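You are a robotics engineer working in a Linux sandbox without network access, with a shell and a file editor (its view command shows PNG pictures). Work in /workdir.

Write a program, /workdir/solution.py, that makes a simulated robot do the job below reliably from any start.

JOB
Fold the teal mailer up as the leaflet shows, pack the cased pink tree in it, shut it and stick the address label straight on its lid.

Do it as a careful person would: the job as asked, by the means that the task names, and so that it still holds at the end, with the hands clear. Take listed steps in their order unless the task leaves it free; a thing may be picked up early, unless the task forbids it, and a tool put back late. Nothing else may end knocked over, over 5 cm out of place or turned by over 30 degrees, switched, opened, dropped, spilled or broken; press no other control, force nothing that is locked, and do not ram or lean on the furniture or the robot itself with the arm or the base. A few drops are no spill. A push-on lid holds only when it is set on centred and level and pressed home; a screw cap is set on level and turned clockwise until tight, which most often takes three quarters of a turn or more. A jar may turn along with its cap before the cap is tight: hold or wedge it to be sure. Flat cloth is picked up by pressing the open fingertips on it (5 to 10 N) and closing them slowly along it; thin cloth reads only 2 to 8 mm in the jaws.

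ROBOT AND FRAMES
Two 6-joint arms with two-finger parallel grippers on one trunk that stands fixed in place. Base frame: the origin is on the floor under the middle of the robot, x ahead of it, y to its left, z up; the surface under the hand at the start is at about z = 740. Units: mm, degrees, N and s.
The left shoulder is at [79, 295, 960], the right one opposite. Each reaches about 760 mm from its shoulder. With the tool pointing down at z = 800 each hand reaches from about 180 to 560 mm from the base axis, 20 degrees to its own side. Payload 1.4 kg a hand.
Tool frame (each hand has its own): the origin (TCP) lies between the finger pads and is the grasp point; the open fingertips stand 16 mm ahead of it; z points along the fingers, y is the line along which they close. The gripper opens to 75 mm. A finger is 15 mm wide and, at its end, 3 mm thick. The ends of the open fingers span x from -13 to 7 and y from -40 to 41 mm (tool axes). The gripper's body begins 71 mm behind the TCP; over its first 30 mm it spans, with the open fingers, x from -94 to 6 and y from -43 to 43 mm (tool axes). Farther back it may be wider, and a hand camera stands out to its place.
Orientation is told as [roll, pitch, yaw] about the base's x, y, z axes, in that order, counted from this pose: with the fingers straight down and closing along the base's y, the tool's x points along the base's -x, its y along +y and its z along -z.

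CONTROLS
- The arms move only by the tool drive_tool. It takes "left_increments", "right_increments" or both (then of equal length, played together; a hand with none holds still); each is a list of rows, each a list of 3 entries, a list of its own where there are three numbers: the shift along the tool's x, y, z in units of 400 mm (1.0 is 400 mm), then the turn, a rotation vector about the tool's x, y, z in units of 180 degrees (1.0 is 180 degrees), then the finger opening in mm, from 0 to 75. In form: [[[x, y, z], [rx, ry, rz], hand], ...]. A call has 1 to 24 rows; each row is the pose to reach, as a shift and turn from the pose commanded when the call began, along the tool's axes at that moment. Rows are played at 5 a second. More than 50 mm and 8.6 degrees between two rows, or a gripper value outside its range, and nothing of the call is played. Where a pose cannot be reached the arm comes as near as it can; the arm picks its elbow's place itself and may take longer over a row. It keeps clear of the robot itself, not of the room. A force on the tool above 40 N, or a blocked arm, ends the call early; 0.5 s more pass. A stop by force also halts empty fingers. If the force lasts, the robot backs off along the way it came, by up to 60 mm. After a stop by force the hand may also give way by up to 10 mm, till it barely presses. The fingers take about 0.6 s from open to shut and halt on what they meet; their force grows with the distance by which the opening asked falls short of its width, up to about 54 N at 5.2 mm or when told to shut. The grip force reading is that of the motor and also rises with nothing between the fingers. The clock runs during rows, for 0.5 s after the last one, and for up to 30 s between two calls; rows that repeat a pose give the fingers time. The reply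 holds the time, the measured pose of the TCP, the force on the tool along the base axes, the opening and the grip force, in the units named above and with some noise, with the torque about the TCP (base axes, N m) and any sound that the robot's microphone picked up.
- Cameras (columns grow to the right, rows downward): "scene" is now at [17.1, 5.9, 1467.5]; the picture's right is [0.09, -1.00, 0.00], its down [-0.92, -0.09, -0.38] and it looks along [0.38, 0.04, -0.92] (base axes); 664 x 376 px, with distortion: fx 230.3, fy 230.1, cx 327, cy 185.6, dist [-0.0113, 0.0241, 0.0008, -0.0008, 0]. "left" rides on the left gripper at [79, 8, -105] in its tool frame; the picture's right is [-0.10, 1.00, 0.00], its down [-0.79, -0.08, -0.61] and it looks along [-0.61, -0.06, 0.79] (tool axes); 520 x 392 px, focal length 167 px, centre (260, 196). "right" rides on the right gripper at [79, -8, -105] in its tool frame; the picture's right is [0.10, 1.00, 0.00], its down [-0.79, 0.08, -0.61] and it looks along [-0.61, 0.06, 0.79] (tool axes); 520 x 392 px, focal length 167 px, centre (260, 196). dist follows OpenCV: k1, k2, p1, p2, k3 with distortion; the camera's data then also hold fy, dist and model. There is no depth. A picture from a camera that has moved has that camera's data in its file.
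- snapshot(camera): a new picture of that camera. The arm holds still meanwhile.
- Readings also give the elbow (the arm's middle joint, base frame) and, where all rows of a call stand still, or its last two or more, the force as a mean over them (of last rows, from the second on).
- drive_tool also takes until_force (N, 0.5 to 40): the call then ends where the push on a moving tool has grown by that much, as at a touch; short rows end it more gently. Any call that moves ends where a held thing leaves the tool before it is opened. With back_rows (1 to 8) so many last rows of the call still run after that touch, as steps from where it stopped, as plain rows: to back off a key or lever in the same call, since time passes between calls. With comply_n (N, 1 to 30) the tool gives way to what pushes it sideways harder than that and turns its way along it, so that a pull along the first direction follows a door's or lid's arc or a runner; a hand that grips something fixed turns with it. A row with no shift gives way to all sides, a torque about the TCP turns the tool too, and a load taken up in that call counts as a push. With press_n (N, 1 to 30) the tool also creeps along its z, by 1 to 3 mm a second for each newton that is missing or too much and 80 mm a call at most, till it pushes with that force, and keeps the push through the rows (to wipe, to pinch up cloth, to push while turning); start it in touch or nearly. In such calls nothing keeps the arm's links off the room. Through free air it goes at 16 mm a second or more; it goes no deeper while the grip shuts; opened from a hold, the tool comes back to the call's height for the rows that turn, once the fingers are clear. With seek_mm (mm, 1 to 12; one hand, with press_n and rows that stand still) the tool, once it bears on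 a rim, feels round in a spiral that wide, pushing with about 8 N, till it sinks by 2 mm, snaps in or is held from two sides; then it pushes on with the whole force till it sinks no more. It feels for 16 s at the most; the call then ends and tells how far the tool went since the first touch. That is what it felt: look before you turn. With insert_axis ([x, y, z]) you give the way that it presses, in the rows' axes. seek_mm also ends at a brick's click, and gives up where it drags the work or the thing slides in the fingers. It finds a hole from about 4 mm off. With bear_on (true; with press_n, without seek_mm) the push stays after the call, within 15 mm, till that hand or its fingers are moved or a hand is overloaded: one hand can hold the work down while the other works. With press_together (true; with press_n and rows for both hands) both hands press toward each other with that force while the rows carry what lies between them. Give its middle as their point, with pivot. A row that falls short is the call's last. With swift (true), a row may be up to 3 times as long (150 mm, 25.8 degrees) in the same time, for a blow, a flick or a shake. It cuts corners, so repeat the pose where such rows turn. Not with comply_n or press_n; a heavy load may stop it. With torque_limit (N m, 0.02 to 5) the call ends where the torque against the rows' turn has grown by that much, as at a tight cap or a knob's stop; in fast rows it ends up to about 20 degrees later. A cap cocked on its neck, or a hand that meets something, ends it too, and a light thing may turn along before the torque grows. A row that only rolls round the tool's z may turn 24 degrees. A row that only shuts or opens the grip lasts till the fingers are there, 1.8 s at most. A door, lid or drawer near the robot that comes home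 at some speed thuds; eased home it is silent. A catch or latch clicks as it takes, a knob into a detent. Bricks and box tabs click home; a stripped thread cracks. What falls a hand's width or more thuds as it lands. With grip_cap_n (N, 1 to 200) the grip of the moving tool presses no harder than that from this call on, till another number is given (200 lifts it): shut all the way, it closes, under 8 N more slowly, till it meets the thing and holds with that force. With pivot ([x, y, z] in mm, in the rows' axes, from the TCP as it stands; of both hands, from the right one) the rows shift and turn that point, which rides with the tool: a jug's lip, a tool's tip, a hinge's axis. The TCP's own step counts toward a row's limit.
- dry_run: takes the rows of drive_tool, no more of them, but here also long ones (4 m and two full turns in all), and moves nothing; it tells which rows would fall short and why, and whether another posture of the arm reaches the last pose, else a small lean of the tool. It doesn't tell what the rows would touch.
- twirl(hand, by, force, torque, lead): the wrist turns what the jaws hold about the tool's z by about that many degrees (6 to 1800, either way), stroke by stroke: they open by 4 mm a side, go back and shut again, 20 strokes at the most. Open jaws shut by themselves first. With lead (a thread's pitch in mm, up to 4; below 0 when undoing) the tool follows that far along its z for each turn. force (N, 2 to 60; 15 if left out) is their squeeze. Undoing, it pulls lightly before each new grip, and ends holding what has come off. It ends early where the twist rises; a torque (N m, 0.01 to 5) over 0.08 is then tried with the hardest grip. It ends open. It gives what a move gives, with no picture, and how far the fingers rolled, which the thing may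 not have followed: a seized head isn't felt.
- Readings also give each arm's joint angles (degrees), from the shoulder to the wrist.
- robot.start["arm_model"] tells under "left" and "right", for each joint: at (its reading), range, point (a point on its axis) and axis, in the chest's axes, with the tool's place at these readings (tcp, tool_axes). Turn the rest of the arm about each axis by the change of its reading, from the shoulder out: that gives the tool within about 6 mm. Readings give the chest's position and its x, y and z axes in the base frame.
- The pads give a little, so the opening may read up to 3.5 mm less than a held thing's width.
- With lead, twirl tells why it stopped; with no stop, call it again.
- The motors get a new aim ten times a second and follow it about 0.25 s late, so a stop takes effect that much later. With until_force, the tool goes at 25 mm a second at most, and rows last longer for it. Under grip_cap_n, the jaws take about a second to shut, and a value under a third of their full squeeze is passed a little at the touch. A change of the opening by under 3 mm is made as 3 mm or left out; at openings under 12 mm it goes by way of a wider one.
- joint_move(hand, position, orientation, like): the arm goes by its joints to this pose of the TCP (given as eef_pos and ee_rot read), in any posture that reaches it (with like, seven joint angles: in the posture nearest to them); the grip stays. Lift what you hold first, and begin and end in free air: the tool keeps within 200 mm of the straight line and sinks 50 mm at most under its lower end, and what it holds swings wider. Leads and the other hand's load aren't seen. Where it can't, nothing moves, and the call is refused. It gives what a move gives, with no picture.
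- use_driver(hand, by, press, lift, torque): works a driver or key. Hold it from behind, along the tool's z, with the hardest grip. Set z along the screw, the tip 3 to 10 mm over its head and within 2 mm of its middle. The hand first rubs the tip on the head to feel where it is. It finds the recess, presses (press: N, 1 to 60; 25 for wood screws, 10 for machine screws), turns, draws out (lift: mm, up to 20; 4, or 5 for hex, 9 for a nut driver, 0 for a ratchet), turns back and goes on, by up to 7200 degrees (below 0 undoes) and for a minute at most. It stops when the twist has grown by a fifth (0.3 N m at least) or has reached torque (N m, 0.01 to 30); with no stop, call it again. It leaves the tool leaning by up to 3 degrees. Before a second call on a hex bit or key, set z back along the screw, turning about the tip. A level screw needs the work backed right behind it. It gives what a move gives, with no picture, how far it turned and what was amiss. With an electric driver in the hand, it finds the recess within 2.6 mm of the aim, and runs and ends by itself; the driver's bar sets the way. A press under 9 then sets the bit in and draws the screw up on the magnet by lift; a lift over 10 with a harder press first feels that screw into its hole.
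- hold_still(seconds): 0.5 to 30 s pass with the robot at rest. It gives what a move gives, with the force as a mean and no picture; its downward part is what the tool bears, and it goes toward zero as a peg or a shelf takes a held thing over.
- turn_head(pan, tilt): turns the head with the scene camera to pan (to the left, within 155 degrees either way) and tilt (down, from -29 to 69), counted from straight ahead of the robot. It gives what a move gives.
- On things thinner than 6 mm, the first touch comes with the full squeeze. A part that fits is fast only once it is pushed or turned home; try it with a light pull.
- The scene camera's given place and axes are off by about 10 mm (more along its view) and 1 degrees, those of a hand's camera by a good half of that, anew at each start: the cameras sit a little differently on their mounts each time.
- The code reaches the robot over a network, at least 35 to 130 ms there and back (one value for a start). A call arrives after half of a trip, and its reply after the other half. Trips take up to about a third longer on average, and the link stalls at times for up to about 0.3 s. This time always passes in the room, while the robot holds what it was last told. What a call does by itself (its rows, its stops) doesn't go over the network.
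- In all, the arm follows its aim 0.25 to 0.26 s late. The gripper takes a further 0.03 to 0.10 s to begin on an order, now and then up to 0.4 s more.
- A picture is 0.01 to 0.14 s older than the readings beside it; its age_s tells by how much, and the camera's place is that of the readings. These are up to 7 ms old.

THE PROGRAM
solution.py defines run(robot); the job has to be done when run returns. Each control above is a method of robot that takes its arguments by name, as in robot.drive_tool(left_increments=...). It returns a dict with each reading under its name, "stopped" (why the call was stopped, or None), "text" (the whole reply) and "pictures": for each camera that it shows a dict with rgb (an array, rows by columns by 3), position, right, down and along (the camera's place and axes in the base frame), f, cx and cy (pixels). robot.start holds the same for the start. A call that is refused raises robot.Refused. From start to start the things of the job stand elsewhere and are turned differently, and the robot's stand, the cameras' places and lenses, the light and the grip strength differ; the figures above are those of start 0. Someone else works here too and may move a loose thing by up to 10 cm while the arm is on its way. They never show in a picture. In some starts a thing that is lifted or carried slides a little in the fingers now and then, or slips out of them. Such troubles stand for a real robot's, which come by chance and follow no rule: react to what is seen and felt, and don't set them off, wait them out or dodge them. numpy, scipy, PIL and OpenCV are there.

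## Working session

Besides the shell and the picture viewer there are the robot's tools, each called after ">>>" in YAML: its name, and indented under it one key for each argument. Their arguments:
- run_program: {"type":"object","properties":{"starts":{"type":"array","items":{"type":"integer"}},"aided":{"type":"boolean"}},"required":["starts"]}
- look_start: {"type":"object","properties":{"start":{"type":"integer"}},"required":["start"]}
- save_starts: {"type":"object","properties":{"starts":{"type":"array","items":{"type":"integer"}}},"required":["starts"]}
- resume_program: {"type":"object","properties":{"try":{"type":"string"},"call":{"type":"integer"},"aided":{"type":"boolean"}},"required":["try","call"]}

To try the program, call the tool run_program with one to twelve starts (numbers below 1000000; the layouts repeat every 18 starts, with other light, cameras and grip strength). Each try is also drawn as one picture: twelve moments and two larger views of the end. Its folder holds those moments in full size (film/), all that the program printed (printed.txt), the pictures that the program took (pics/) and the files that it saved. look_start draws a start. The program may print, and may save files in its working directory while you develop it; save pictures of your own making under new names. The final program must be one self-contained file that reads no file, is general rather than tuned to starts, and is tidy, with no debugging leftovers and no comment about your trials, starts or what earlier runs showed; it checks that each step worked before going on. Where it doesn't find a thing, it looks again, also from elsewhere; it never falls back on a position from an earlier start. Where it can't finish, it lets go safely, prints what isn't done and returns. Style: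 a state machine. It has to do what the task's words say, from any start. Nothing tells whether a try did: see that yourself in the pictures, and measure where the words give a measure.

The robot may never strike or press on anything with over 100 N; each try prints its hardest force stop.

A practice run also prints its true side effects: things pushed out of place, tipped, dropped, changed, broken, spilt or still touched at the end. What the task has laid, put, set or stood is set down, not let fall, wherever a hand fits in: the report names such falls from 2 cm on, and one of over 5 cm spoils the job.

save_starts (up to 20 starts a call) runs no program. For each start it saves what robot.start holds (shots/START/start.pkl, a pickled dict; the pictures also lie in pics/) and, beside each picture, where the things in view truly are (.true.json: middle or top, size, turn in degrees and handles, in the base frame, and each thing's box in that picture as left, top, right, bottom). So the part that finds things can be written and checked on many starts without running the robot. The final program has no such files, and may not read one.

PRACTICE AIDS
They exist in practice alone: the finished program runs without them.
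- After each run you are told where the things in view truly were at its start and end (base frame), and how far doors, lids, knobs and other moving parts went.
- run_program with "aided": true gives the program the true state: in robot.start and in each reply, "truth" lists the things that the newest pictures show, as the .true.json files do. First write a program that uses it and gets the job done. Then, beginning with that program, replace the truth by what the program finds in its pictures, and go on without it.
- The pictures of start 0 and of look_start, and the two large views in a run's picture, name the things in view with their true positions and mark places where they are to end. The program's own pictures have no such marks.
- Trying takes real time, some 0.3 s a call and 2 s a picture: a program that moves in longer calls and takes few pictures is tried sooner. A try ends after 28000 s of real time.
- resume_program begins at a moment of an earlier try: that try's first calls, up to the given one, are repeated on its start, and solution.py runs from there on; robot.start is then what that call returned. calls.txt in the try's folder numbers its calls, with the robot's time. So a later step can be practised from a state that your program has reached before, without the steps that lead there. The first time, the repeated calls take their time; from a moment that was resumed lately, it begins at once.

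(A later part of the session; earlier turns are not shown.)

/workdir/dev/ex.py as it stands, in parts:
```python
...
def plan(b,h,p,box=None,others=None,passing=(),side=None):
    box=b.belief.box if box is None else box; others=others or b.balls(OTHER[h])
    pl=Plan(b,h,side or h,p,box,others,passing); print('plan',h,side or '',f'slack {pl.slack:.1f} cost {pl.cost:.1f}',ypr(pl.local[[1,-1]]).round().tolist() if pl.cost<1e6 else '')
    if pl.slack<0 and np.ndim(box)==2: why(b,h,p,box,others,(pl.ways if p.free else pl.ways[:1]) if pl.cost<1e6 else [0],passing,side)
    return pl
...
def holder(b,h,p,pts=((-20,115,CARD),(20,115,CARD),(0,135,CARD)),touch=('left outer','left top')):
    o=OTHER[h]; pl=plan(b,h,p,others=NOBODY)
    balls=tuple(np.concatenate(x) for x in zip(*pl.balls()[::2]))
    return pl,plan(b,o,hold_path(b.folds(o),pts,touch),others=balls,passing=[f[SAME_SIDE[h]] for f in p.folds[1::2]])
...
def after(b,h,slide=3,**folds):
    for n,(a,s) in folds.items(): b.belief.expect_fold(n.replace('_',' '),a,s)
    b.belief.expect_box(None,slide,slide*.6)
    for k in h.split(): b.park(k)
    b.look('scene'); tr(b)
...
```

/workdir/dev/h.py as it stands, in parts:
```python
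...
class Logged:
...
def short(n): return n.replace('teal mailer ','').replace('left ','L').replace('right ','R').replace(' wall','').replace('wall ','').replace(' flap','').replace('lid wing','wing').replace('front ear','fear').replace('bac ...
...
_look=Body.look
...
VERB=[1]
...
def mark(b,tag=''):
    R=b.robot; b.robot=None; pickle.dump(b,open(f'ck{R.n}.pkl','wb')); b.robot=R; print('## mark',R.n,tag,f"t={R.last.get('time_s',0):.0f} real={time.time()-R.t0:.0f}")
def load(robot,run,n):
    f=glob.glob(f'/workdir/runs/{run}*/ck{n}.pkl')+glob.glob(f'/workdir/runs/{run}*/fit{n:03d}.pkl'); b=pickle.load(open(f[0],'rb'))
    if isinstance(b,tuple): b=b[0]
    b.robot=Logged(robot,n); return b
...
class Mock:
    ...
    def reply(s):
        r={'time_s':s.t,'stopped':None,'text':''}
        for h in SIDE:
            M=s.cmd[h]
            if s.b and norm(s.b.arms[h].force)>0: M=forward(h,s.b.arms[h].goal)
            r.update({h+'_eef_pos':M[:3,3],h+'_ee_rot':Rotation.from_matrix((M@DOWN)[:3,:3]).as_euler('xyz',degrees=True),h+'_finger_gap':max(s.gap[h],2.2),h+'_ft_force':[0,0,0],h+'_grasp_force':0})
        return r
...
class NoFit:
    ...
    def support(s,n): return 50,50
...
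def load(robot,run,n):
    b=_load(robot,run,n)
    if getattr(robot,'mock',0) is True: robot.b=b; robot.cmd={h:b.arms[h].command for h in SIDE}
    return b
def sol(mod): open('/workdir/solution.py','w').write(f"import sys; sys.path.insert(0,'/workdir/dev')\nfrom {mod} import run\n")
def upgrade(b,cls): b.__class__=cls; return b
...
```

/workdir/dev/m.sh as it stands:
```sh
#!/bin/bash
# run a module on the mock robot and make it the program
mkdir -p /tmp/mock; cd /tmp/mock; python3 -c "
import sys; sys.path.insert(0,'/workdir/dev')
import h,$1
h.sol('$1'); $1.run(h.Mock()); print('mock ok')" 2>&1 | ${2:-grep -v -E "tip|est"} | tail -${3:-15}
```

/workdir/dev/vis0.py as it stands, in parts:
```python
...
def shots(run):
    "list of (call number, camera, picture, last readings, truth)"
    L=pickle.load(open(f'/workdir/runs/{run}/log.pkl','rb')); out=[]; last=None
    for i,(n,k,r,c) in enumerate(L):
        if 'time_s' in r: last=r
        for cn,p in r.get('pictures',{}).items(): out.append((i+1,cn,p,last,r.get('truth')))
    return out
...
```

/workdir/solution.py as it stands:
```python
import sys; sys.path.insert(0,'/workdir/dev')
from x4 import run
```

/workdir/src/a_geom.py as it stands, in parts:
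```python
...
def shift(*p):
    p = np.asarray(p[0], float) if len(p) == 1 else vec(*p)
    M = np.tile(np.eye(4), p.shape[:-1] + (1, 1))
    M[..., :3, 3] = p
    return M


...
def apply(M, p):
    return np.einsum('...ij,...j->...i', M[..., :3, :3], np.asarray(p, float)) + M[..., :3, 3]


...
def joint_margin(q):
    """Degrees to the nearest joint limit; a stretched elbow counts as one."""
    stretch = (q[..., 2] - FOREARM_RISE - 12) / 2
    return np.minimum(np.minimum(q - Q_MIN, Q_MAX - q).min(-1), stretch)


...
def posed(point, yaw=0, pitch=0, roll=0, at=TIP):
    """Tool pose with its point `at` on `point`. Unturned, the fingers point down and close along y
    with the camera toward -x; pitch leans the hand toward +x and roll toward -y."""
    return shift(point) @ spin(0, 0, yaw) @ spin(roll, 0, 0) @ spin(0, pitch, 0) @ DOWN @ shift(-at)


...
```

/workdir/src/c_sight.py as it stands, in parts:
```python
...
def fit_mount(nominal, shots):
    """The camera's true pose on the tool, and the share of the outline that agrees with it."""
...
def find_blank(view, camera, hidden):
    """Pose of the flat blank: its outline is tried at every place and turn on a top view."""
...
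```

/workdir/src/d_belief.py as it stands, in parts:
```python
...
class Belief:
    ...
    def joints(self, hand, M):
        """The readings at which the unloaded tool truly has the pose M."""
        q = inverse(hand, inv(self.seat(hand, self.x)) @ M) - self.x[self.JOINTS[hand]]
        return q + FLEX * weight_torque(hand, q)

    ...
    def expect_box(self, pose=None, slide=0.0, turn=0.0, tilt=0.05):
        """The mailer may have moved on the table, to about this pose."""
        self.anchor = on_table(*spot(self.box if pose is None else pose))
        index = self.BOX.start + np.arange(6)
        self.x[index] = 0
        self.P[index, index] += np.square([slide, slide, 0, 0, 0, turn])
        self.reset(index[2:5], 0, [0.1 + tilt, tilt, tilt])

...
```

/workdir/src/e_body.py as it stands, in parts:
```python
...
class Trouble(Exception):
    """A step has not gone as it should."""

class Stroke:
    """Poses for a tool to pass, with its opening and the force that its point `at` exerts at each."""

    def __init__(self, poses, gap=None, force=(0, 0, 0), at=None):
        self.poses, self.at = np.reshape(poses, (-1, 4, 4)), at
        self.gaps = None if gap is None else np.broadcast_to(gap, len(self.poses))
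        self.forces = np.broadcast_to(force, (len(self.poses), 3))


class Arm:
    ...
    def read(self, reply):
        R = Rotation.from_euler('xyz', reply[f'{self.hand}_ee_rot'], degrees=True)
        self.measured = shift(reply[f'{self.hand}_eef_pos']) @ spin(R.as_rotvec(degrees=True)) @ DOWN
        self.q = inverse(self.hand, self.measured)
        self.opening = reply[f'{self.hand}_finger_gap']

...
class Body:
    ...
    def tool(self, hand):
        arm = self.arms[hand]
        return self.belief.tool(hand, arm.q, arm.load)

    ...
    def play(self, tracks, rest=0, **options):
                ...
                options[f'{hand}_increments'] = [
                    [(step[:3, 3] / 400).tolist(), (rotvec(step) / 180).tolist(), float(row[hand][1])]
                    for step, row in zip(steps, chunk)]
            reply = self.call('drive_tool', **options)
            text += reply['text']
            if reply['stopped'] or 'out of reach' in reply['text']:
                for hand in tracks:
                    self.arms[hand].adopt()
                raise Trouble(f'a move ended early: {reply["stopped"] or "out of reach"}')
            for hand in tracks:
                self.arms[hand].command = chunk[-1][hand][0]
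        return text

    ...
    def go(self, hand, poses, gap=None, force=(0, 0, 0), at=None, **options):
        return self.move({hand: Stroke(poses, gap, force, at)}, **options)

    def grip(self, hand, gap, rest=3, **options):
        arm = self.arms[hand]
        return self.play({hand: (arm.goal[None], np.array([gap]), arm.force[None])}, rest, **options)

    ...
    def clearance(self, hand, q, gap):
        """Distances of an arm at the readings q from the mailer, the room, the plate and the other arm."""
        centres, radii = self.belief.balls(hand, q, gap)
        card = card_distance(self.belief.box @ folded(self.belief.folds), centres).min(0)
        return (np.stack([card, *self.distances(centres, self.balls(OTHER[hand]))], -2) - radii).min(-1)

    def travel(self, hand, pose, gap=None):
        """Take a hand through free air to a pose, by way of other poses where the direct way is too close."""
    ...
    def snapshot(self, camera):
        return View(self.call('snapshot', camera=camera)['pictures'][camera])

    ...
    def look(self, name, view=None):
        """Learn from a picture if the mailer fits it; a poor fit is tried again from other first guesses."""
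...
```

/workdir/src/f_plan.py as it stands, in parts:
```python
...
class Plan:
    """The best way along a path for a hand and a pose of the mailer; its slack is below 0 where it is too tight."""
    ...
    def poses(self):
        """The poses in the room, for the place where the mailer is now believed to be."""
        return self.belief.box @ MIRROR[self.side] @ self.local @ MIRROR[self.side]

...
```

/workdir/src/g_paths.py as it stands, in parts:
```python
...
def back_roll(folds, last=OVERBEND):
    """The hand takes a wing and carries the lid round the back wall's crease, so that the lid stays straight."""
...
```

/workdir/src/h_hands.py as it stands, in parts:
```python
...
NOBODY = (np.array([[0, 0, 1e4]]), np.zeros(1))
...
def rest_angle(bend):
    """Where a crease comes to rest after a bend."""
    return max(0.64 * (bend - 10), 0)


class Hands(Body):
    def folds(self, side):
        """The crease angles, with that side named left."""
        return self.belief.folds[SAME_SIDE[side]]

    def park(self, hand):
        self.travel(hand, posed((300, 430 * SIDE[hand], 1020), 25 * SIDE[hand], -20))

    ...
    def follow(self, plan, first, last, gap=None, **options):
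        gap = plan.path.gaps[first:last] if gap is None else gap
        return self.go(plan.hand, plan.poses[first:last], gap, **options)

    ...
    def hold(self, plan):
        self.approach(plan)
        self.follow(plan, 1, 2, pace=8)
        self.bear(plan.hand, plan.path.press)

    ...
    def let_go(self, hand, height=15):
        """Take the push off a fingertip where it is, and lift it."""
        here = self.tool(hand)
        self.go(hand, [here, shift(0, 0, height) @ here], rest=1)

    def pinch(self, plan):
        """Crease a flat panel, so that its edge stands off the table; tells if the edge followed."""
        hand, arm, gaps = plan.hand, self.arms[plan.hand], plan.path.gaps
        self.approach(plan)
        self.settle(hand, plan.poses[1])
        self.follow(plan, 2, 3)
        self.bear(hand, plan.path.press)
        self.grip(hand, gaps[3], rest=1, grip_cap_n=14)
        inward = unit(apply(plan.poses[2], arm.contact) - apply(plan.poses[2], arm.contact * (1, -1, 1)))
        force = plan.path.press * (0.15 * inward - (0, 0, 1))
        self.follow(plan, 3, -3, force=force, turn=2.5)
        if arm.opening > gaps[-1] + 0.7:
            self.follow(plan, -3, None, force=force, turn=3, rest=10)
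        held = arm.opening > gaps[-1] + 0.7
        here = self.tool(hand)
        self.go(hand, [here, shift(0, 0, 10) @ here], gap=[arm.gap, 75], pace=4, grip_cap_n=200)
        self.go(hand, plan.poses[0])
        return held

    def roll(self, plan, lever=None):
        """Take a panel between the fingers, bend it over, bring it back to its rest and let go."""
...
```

View /workdir/w/a.png

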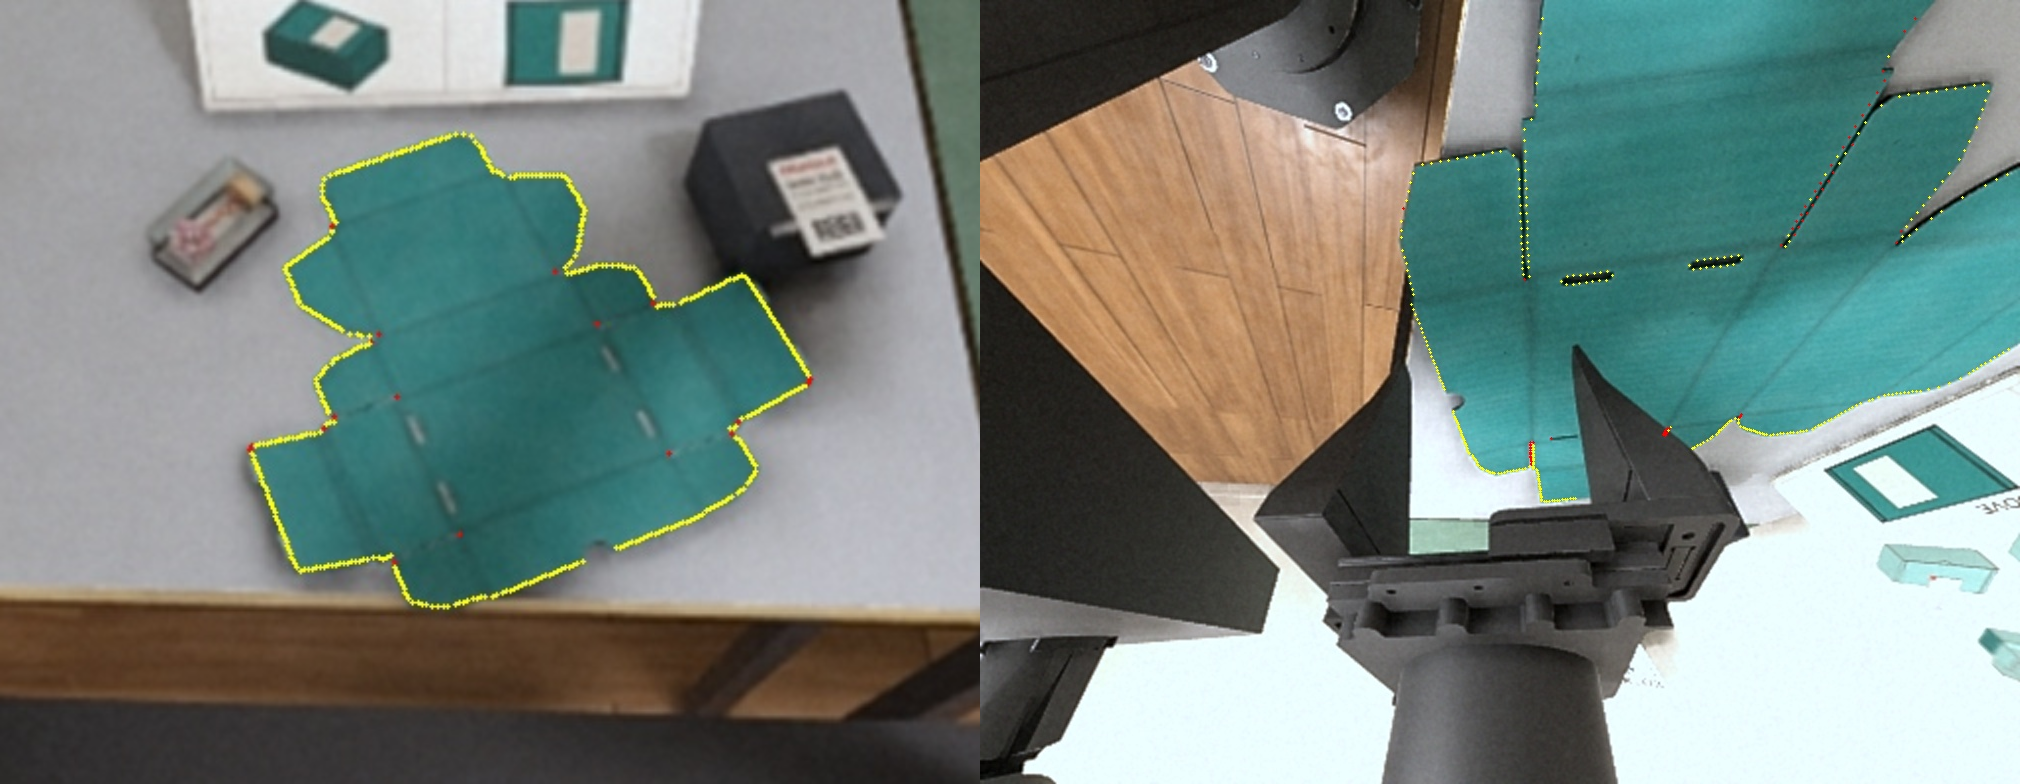

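```bash
cd /workdir/dev; cat t16.py; cat > t16.py <<'E'
from ex import *
import h as H
def refit(run,n):
    b,name,view,T,fresh=pickle.load(open(glob.glob(f'/workdir/runs/{run}*/fit{n:03d}.pkl')[0],'rb')); return b,name,view,T,fresh
if __name__=='__main__':
  for n in sys.argv[2:]:
    b,name,view,T,fresh=refit(sys.argv[1],int(n)); B=b.belief; f0=B.folds.copy(); s0=np.sqrt(np.diag(B.P)[B.FOLDS])
    f=H._look(b,name,view); s1=np.sqrt(np.diag(B.P)[B.FOLDS]); tru={short(k):t['now'] for k,t in T.items() if 'now' in t and k in fresh}
    print(n,name,f'{f.share:.2f}',[(short(p.name),tru.get(short(p.name)),f'{a:.0f}~{s:.1f}->{c:.0f}~{t:.1f}',f.support(p.name)) for p,a,s,c,t in zip(PANELS,f0,s0,B.folds,s1) if s>1])
E
python3 t16.py 046 154 157; tail -42 ../runs/046*/calls.txt | cut -c1-150
```

```text
from ex import *
def refit(run,n):
    b,name,view,T,fr=pickle.load(open(glob.glob(f'/workdir/runs/{run}*/fit{n:03d}.pkl')[0],'rb')); return b,name,view,T,fr
if __name__=='__main__':
  for n in (122,142):
    b,name,view,T,fr=refit('031',n); t=time.time(); f=b.look(name,view); print(f.share,spot(b.belief.box),T['teal mailer']['centre'],T['teal mailer']['yaw']+90,time.time()-t)
154 scene 0.96 [('front', None, '3~4.0->5~1.4', (46, 48)), ('Ltop', None, '0~1.6->0~1.6', (2, 2)), ('Linner', None, '22~1.7->22~1.7', (68, 70)), ('Rtop', -0.0, '0~1.7->0~1.7', (2, 2)), ('Rinner', 17.0, '16~1.9->16~1.9', (68, 70))]
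157 left 0.86 [('front', 6.3, '5~1.4->5~0.9', (46, 48)), ('Ltop', 0.1, '0~1.6->0~1.6', (2, 2)), ('Linner', 21.6, '22~1.7->22~1.7', (6, 8)), ('Rtop', -0.0, '0~1.7->0~1.7', (1, 1)), ('Rinner', None, '16~1.9->16~1.9', (31, 31))]
128 201.1 s snapshot
129 202.5 s drive_tool
130 203.7 s drive_tool
131 207.8 s drive_tool
132 211.2 s drive_tool
133 211.3 s snapshot
134 215.7 s drive_tool
135 217.2 s drive_tool
136 217.3 s snapshot
137 218.4 s drive_tool
138 219.4 s drive_tool
139 220.3 s drive_tool
140 221.3 s drive_tool
141 222.3 s drive_tool
142 223.4 s drive_tool
143 224.4 s drive_tool
144 225.4 s drive_tool
145 226.3 s drive_tool
146 227.1 s drive_tool
147 228.4 s drive_tool
148 229.6 s drive_tool
149 233.7 s drive_tool
150 238.1 s drive_tool
151 239.9 s drive_tool
152 242.4 s drive_tool
153 246.7 s drive_tool
154 246.7 s snapshot
155 251.3 s drive_tool
156 252.4 s drive_tool
157 252.5 s snapshot
158 253.7 s drive_tool
159 254.6 s drive_tool
160 255.6 s drive_tool
161 256.5 s drive_tool
162 257.5 s drive_tool
163 258.7 s drive_tool
164 259.4 s drive_tool
165 260.8 s drive_tool
166 262.2 s drive_tool
167 265.4 s drive_tool
168 269.8 s drive_tool
169 270.9 s drive_tool
```

```bash
cd /workdir; python3 - <<'E'
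s=open('src/e_body.py').read()
s=s.replace('''class Stroke:''','''class Slip(Trouble):
    """What a hand held has left it."""


class Stroke:''')
s=s.replace('''                raise Trouble(f'a move ended early: {reply["stopped"] or "out of reach"}')''','''                reason = reply['stopped'] or 'out of reach'
                raise (Slip if 'left the tool' in reason else Trouble)(f'a move ended early: {reason}')''')
open('src/e_body.py','w').write(s)
s=open('src/h_hands.py').read()
a=s.index("        self.follow(plan, 3, -3, force=force, turn=2.5)"); e=s.index("        return held")
s=s[:a]+'''        held = False
        with suppress(Slip):
            self.follow(plan, 3, -3, force=force, turn=2.5)
            if arm.opening > gaps[-1] + 0.7:
                self.follow(plan, -3, None, force=force, turn=3, rest=10)
            held = arm.opening > gaps[-1] + 0.7
            self.go(hand, self.tool(hand))
        self.grip(hand, 75, rest=1, grip_cap_n=200)
        self.go(hand, [shift(0, 0, 10) @ self.tool(hand), plan.poses[0]])
'''+s[e:]
s="from contextlib import suppress\n"+s
open('src/h_hands.py','w').write(s)
E
dev/m.sh x4 cat 2
```

```text
plan right  slack 4.0 cost 0.8 [[-15.0, -30.0, -30.0], [-15.0, -30.0, -30.0]]
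mock ok
```

>>> resume_program:
  try: "035_start8"
  call: 133
  aided: true

```text
start 8: the program crashed; ended at 365 s after 79 calls; force stops 0; side effects: none; picture: runs/047_start8/film.png
truly, at the start (base frame, mm): teal mailer middle [401.0, 14.0, 741.0], turned -96.0 degrees; cased pink tree middle [578.0, 191.0, 760.0], turned 142.0 degrees; teal mailer inside top [405.0, 14.0, 743.0], turned -96.0 degrees; address label middle [566.0, -280.0, 815.0], turned -73.0 degrees; orange carnelian tree middle [371.0, 485.0, 772.0], turned -90.0 degrees; yellow citrine tree middle [406.0, 425.0, 772.0], turned -90.0 degrees; purple amethyst tree middle [451.0, 485.0, 772.0], turned -90.0 degrees; blue sodalite tree middle [486.0, 425.0, 772.0], turned -90.0 degrees; stepped side middle [483.0, 551.0, 850.0], turned -90.0 degrees; stepped side middle [483.0, 599.0, 850.0], turned -90.0 degrees; slotted block middle [484.0, 575.0, 750.0], turned -90.0 degrees; green aventurine tree middle [536.0, 485.0, 772.0], turned -90.0 degrees; new roller middle [531.0, -750.0, 766.0], turned -90.0 degrees; roller cradle middle [531.0, -745.0, 752.0], turned -90.0 degrees; red garnet tree middle [571.0, 425.0, 772.0], turned -90.0 degrees; teal mailer left inner wall middle [421.0, 195.0, 741.0], turned to 0.0 degrees (shut 90.0, open 0.0)
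truly, at the end (base frame, mm): teal mailer middle [407.0, -72.0, 742.0], turned -67.0 degrees; cased pink tree middle [578.0, 191.0, 760.0], turned 142.0 degrees; teal mailer inside top [410.0, -70.0, 743.0], turned -67.0 degrees; address label middle [566.0, -280.0, 815.0], turned -73.0 degrees; orange carnelian tree middle [371.0, 485.0, 772.0], turned -90.0 degrees; yellow citrine tree middle [406.0, 425.0, 772.0], turned -90.0 degrees; purple amethyst tree middle [451.0, 485.0, 772.0], turned -90.0 degrees; blue sodalite tree middle [486.0, 425.0, 772.0], turned -90.0 degrees; stepped side middle [483.0, 551.0, 850.0], turned -90.0 degrees; stepped side middle [483.0, 599.0, 850.0], turned -90.0 degrees; green aventurine tree middle [536.0, 485.0, 772.0], turned -90.0 degrees; teal mailer right front ear middle [392.0, -199.0, 769.0], turned to -1.4 degrees (shut 90.0, open 0.0); slotted block middle [484.0, 575.0, 750.0], turned -90.0 degrees; red garnet tree middle [571.0, 425.0, 772.0], turned -90.0 degrees; teal mailer right inner wall middle [479.0, -237.0, 750.0], turned to 18.2 degrees (shut 90.0, open 0.0); teal mailer right wall top middle [467.0, -209.0, 742.0], turned to -0.0 degrees (shut 90.0, open 0.0)
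truly, parts that move: teal mailer left inner wall turns from 90 (shut) to 0 (open) degrees: 0 at the start, 0 to 21.6 on the way, 21.5 at the end; teal mailer right front ear turns from 90 (shut) to 0 (open) degrees: 0 at the start, -1.4 to 0 on the way, -1.4 at the end; teal mailer right inner wall turns from 90 (shut) to 0 (open) degrees: 16.9 at the start, 16.9 to 18.2 on the way, 18.2 at the end; teal mailer right wall top turns from 90 (shut) to 0 (open) degrees: 0 at the start, 0 to 0.1 on the way, -0 at the end; teal mailer left front ear turns from 90 (shut) to 0 (open) degrees: 0 at the start, -1.4 to 0 on the way, -1.4 at the end; teal mailer front wall turns from 90 (shut) to 0 (open) degrees: 0 at the start, 0 to 135.4 on the way, 80 at the end; teal mailer left outer wall turns from 90 (shut) to 0 (open) degrees: -0 at the start, -0 to 0.2 on the way, -0 at the end; teal mailer left wall top turns from 90 (shut) to 0 (open) degrees: 0.1 at the start, 0.1 to 0.1 on the way, 0.1 at the end
plan left  slack -0.5 cost 1.7 [[-90.0, -5.0, 3.0], [-90.0, -5.0, -47.0]]
  way 5 18:J4=84
  STOP 151 stopped in row 3 (left hand): the held thing left the tool; the commanded pose is now the measured one
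held True
155  | front ?/22 Linner ?/22 Rinner 17/16 | box [406.0, -64.0, 742.0] 24 tilt 0 est [403.8 -71.7  23.9]
plan left  slack 2.3 cost 0.6 [[-90.0, -17.0, 3.0], [-90.0, -17.0, -47.0]]
  STOP 171 stopped in row 3 (left hand): the held thing left the tool; the commanded pose is now the measured one
held True
175  | front ?/40 Linner ?/21 Rinner 17/15 | box [404.0, -65.0, 742.0] 24 tilt 0 est [401.8 -72.7  24.1]
## mark 175 front lifted t=284 real=64
plan left  slack 19.8 cost 0.1 [[-90.0, -35.0, 15.0], [-90.0, -35.0, 4.0]]
192  | front ?/82 Linner ?/21 Rinner 18/15 | box [408.0, -71.0, 742.0] 24 tilt 0 est [406.6 -78.8  24.1]
## mark 192 front up t=326 real=115
plan left  slack 2.1 cost 1.1 [[-86.0, -1.0, -2.0], [-86.0, -1.0, 47.0]]
held True
212  | front ?/77 back ?/12 Linner ?/22 Rinner 18/16 | box [407.0, -72.0, 742.0] 23 tilt 0 est [405.1 -78.2  23.4]
## mark 212 back lifted t=365 real=150
plan left  slack -2.0 cost 1000000.0 
  way 0 0:J3=-201 1:J3=-173 2:J3=-173 3:J3=-140 4:J3=-103 5:J3=-63 6:J3=-22 7:J4=88 8:body-tuck-8 9:body-tuck-8 10:body-tuck-8 11:body-tuck-8 12:body-tuck-8 13:body-tuck-8 14:body-tuck-8 15:body-tuck-8 16:body-tuck-8 17:body-tuck-8 18:body-tuck-8
Traceback (most recent call last):
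  File "/workdir/dev/x4.py", line 16, in run
    pl,ho=holder(b,h,back_roll(b.folds(h)))
          ~~~~~~^^^^^^^^^^^^^^^^^^^^^^^^^^^
  File "/workdir/dev/ex.py", line 43, in holder
    balls=tuple(np.concatenate(x) for x in zip(*pl.balls()[::2]))
                                                ~~~~~~~~^^
  File "/workdir/src/f_plan.py", line 115, in balls
    return [self.belief.balls(self.hand, q, gap) for q, gap in zip(self.q, self.path.gaps)]
                                                                   ^^^^^^
AttributeError: 'Plan' object has no attribute 'q'
```

```bash
cd /workdir; cat > dev/x4.py <<'E'
from ex import *
def run(robot):
    b=upgrade(load(robot,'047',212),Hands); VERB[0]=2; B=b.belief; h='left'
    for k in range(2):
        for last in (138,125,110,95,80):
            p=back_roll(b.folds(h),last)
            if Plan(b,h,h,p,B.box,NOBODY).slack>=0: break
        print('last',last)
        pl,ho=holder(b,h,p)
        b.hold(ho); b.roll(pl,lever=58); b.let_go(ho.hand)
        after(b,'left right',4,back=(rest_angle(last),8),lid=(3,5),left_wing=(5,8)); mark(b,'back')
E
dev/m.sh x4 cat 20
```

```text
last 125
plan left  slack 5.6 cost 1.5 [[-44.0, -25.0, -73.0], [-87.0, -69.0, -13.0]]
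plan right  slack 4.1 cost 0.7 [[0.0, -40.0, -30.0], [0.0, -40.0, -30.0]]
251  | front ?/77 back ?/74 lid ?/3 Linner ?/22 Lwing ?/5 Rinner ?/16 |  est [405.1 -78.2  23.4]
## mark 251 back t=61 real=3
last 138
plan left  slack 21.3 cost 0.1 [[-90.0, -40.0, -13.0], [-90.0, -40.0, -1.0]]
plan right  slack 4.0 cost 0.9 [[-15.0, -30.0, -30.0], [-15.0, -30.0, -30.0]]
286  | front ?/77 back ?/82 lid ?/3 Linner ?/22 Lwing ?/5 Rinner ?/16 |  est [405.1 -78.2  23.4]
## mark 286 back t=115 real=6
mock ok
```

>>> resume_program:
  try: "047_start8"
  call: 212
  aided: true

```text
start 8: the program crashed; ended at 392 s after 18 calls; force stops 0; side effects: post box right side is still touched; post tree is still touched; picture: runs/048_start8/film.png
truly, at the start (base frame, mm): teal mailer middle [401.0, 14.0, 741.0], turned -96.0 degrees; cased pink tree middle [578.0, 191.0, 760.0], turned 142.0 degrees; teal mailer inside top [405.0, 14.0, 743.0], turned -96.0 degrees; address label middle [566.0, -280.0, 815.0], turned -73.0 degrees; orange carnelian tree middle [371.0, 485.0, 772.0], turned -90.0 degrees; yellow citrine tree middle [406.0, 425.0, 772.0], turned -90.0 degrees; purple amethyst tree middle [451.0, 485.0, 772.0], turned -90.0 degrees; blue sodalite tree middle [486.0, 425.0, 772.0], turned -90.0 degrees; stepped side middle [483.0, 551.0, 850.0], turned -90.0 degrees; stepped side middle [483.0, 599.0, 850.0], turned -90.0 degrees; slotted block middle [484.0, 575.0, 750.0], turned -90.0 degrees; green aventurine tree middle [536.0, 485.0, 772.0], turned -90.0 degrees; new roller middle [531.0, -750.0, 766.0], turned -90.0 degrees; roller cradle middle [531.0, -745.0, 752.0], turned -90.0 degrees; red garnet tree middle [571.0, 425.0,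 772.0], turned -90.0 degrees; teal mailer left inner wall middle [421.0, 195.0, 741.0], turned to 0.0 degrees (shut 90.0, open 0.0)
truly, at the end (base frame, mm): teal mailer middle [412.0, -70.0, 741.0], turned -69.0 degrees; cased pink tree middle [590.0, 138.0, 761.0], turned 146.0 degrees; teal mailer inside top [415.0, -69.0, 743.0], turned -69.0 degrees; address label middle [566.0, -280.0, 815.0], turned -73.0 degrees; teal mailer right wall top middle [466.0, -210.0, 741.0], turned to 0.3 degrees (shut 90.0, open 0.0); teal mailer right outer wall middle [455.0, -180.0, 741.0], turned to -0.0 degrees (shut 90.0, open 0.0); teal mailer left lid wing middle [537.0, 85.0, 766.0], turned to 0.1 degrees (shut 90.0, open 0.0); teal mailer right inner wall middle [478.0, -238.0, 751.0], turned to 18.2 degrees (shut 90.0, open 0.0); teal mailer right front ear middle [392.0, -197.0, 769.0], turned to -1.4 degrees (shut 90.0, open 0.0); teal mailer right back ear middle [532.0, -142.0, 748.0], turned to 0.1 degrees (shut 90.0, open 0.0); teal mailer left back ear middle [450.0, 64.0, 751.0], turned to 7.5 degrees (shut 90.0, open 0.0); teal mailer lid middle [572.0, -7.0, 766.0], turned to -1.1 degrees (shut 90.0, open 0.0); teal mailer tuck flap middle [647.0, 22.0, 782.0], turned to 0.0 degrees (shut 90.0, open 0.0); teal mailer front wall middle [352.0, -94.0, 770.0], turned to 79.9 degrees (shut 90.0, open 0.0); teal mailer back wall middle [493.0, -38.0, 748.0], turned to 12.7 degrees (shut 90.0, open 0.0); label feeder middle [604.0, -269.0, 777.0], turned -73.0 degrees
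truly, parts that move: teal mailer left inner wall turns from 90 (shut) to 0 (open) degrees: 0 at the start, 0 to 21.6 on the way, 21.5 at the end; teal mailer right front ear turns from 90 (shut) to 0 (open) degrees: 0 at the start, -1.4 to 0 on the way, -1.4 at the end; teal mailer right inner wall turns from 90 (shut) to 0 (open) degrees: 16.9 at the start, 16.9 to 18.2 on the way, 18.2 at the end; teal mailer right wall top turns from 90 (shut) to 0 (open) degrees: 0 at the start, 0 to 0.3 on the way, 0.3 at the end; teal mailer left front ear turns from 90 (shut) to 0 (open) degrees: 0 at the start, -1.4 to 0 on the way, -1.4 at the end; teal mailer front wall turns from 90 (shut) to 0 (open) degrees: 0 at the start, 0 to 135.4 on the way, 79.9 at the end; teal mailer left outer wall turns from 90 (shut) to 0 (open) degrees: -0 at the start, -0 to 0.2 on the way, -0 at the end; teal mailer left wall top turns from 90 (shut) to 0 (open) degrees: 0.1 at the start, 0.1 to 0.1 on the way, 0.1 at the end
last 125
plan left  slack 5.6 cost 1.5 [[-44.0, -25.0, -73.0], [-87.0, -69.0, -13.0]]
plan right  slack 4.1 cost 0.7 [[0.0, -40.0, -30.0], [0.0, -40.0, -30.0]]
   fit 214 right 0.65 133
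214  | front 80/77 back 12/12 Linner ?/22 Rinner 18/15 | box [407.0, -72.0, 742.0] 23 tilt 0 est [405.3 -78.1  23.4]
   fit 222 left 0.69 108
222  | front 80/77 back 12/12 Lbear 8/0 Linner ?/22 Rinner 18/15 | box [407.0, -72.0, 742.0] 23 tilt 0 est [405.3 -78.4  23.3]
Traceback (most recent call last):
  File "/workdir/dev/x4.py", line 10, in run
    b.hold(ho); b.roll(pl,lever=58); b.let_go(ho.hand)
                ~~~~~~^^^^^^^^^^^^^
  File "/workdir/src/h_hands.py", line 129, in roll
    raise Trouble('the fingers have missed the card')
e_body.Trouble: the fingers have missed the card
```

```bash
cd /workdir; cat > dev/x6.py <<'E'
from ex import *
import json
def truth_of(robot):
    T={t['name']:t for t in robot.start['truth']}
    return T
def keep(b,name,tag):
    v=b.snapshot(name); R=b.robot; b.robot=None; pickle.dump((b,name,v,R.truth,R.fresh),open(f'{tag}.pkl','wb')); b.robot=R; return v
def run(robot):
    b=Hands(Logged(robot)); VERB[0]=0; T=b.robot.truth
    for h,s in SIDE.items():
        b.travel(h,posed((420,250*s,1020),pitch=-45)); shots=[]
        for g in (0,40,75):
            b.grip(h,g); shots.append((b.snapshot(h),b.arms[h].opening))
        b.arms[h].mount,sh=fit_mount(b.arms[h].given_mount,shots)
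        if sh<.8: print('mount',sh)
        b.park(h)
    v=keep(b,'scene','scene0'); sc,W=find_blank(v,v.given,lambda p:p[:,0]<185); b.belief.expect_box(W); b.look('scene',v)
    c=apply(b.belief.box,(30,0,0))
    for h,s in SIDE.items():
        for x,y,z,yaw,pitch,roll in ((20,60,150,-20,-10,0),(-20,60,110,-80,-15,20),(0,30,100,-80,-15,-25),(20,40,90,30,-10,-20),(30,0,80,-20,-30,25),(-40,90,90,-120,0,0)):
            M=posed(c+(x,s*y,z),s*yaw,pitch,s*roll)
            q=b.belief.joints(h,M)
            if joint_margin(q)<5 or b.clearance(h,q,75).min()<10: continue
            b.travel(h,M); b.look(h)
        b.park(h)
    keep(b,'scene','scene1'); mark(b)
    for h,n,dy in (('left','cased pink tree',0),('right','address label',90)):
        t=T[n]; P=np.array(t['centre'])
        for k,z in enumerate((150,75)):
            M=np.array([posed(P+(0,0,z),t['yaw']+dy+f,p,r) for f in (0,180) for p in (0,-15,15,-30,30,-45) for r in (0,-15,15,-30,30)])
            q=b.belief.joints(h,M); ok=(joint_margin(q)>5)&(b.clearance(h,q,75).min(-1)>8)
            if not ok.any(): print('none',n,z); continue
            b.travel(h,M[np.argmax(ok*(2-M[:,2,2]))]); keep(b,h,f'{h}{k}')
        b.park(h)
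E
python3 -c "
import sys; sys.path.insert(0,'dev'); import h,x6; h.sol('x6')"
```

```text
(no output)
```

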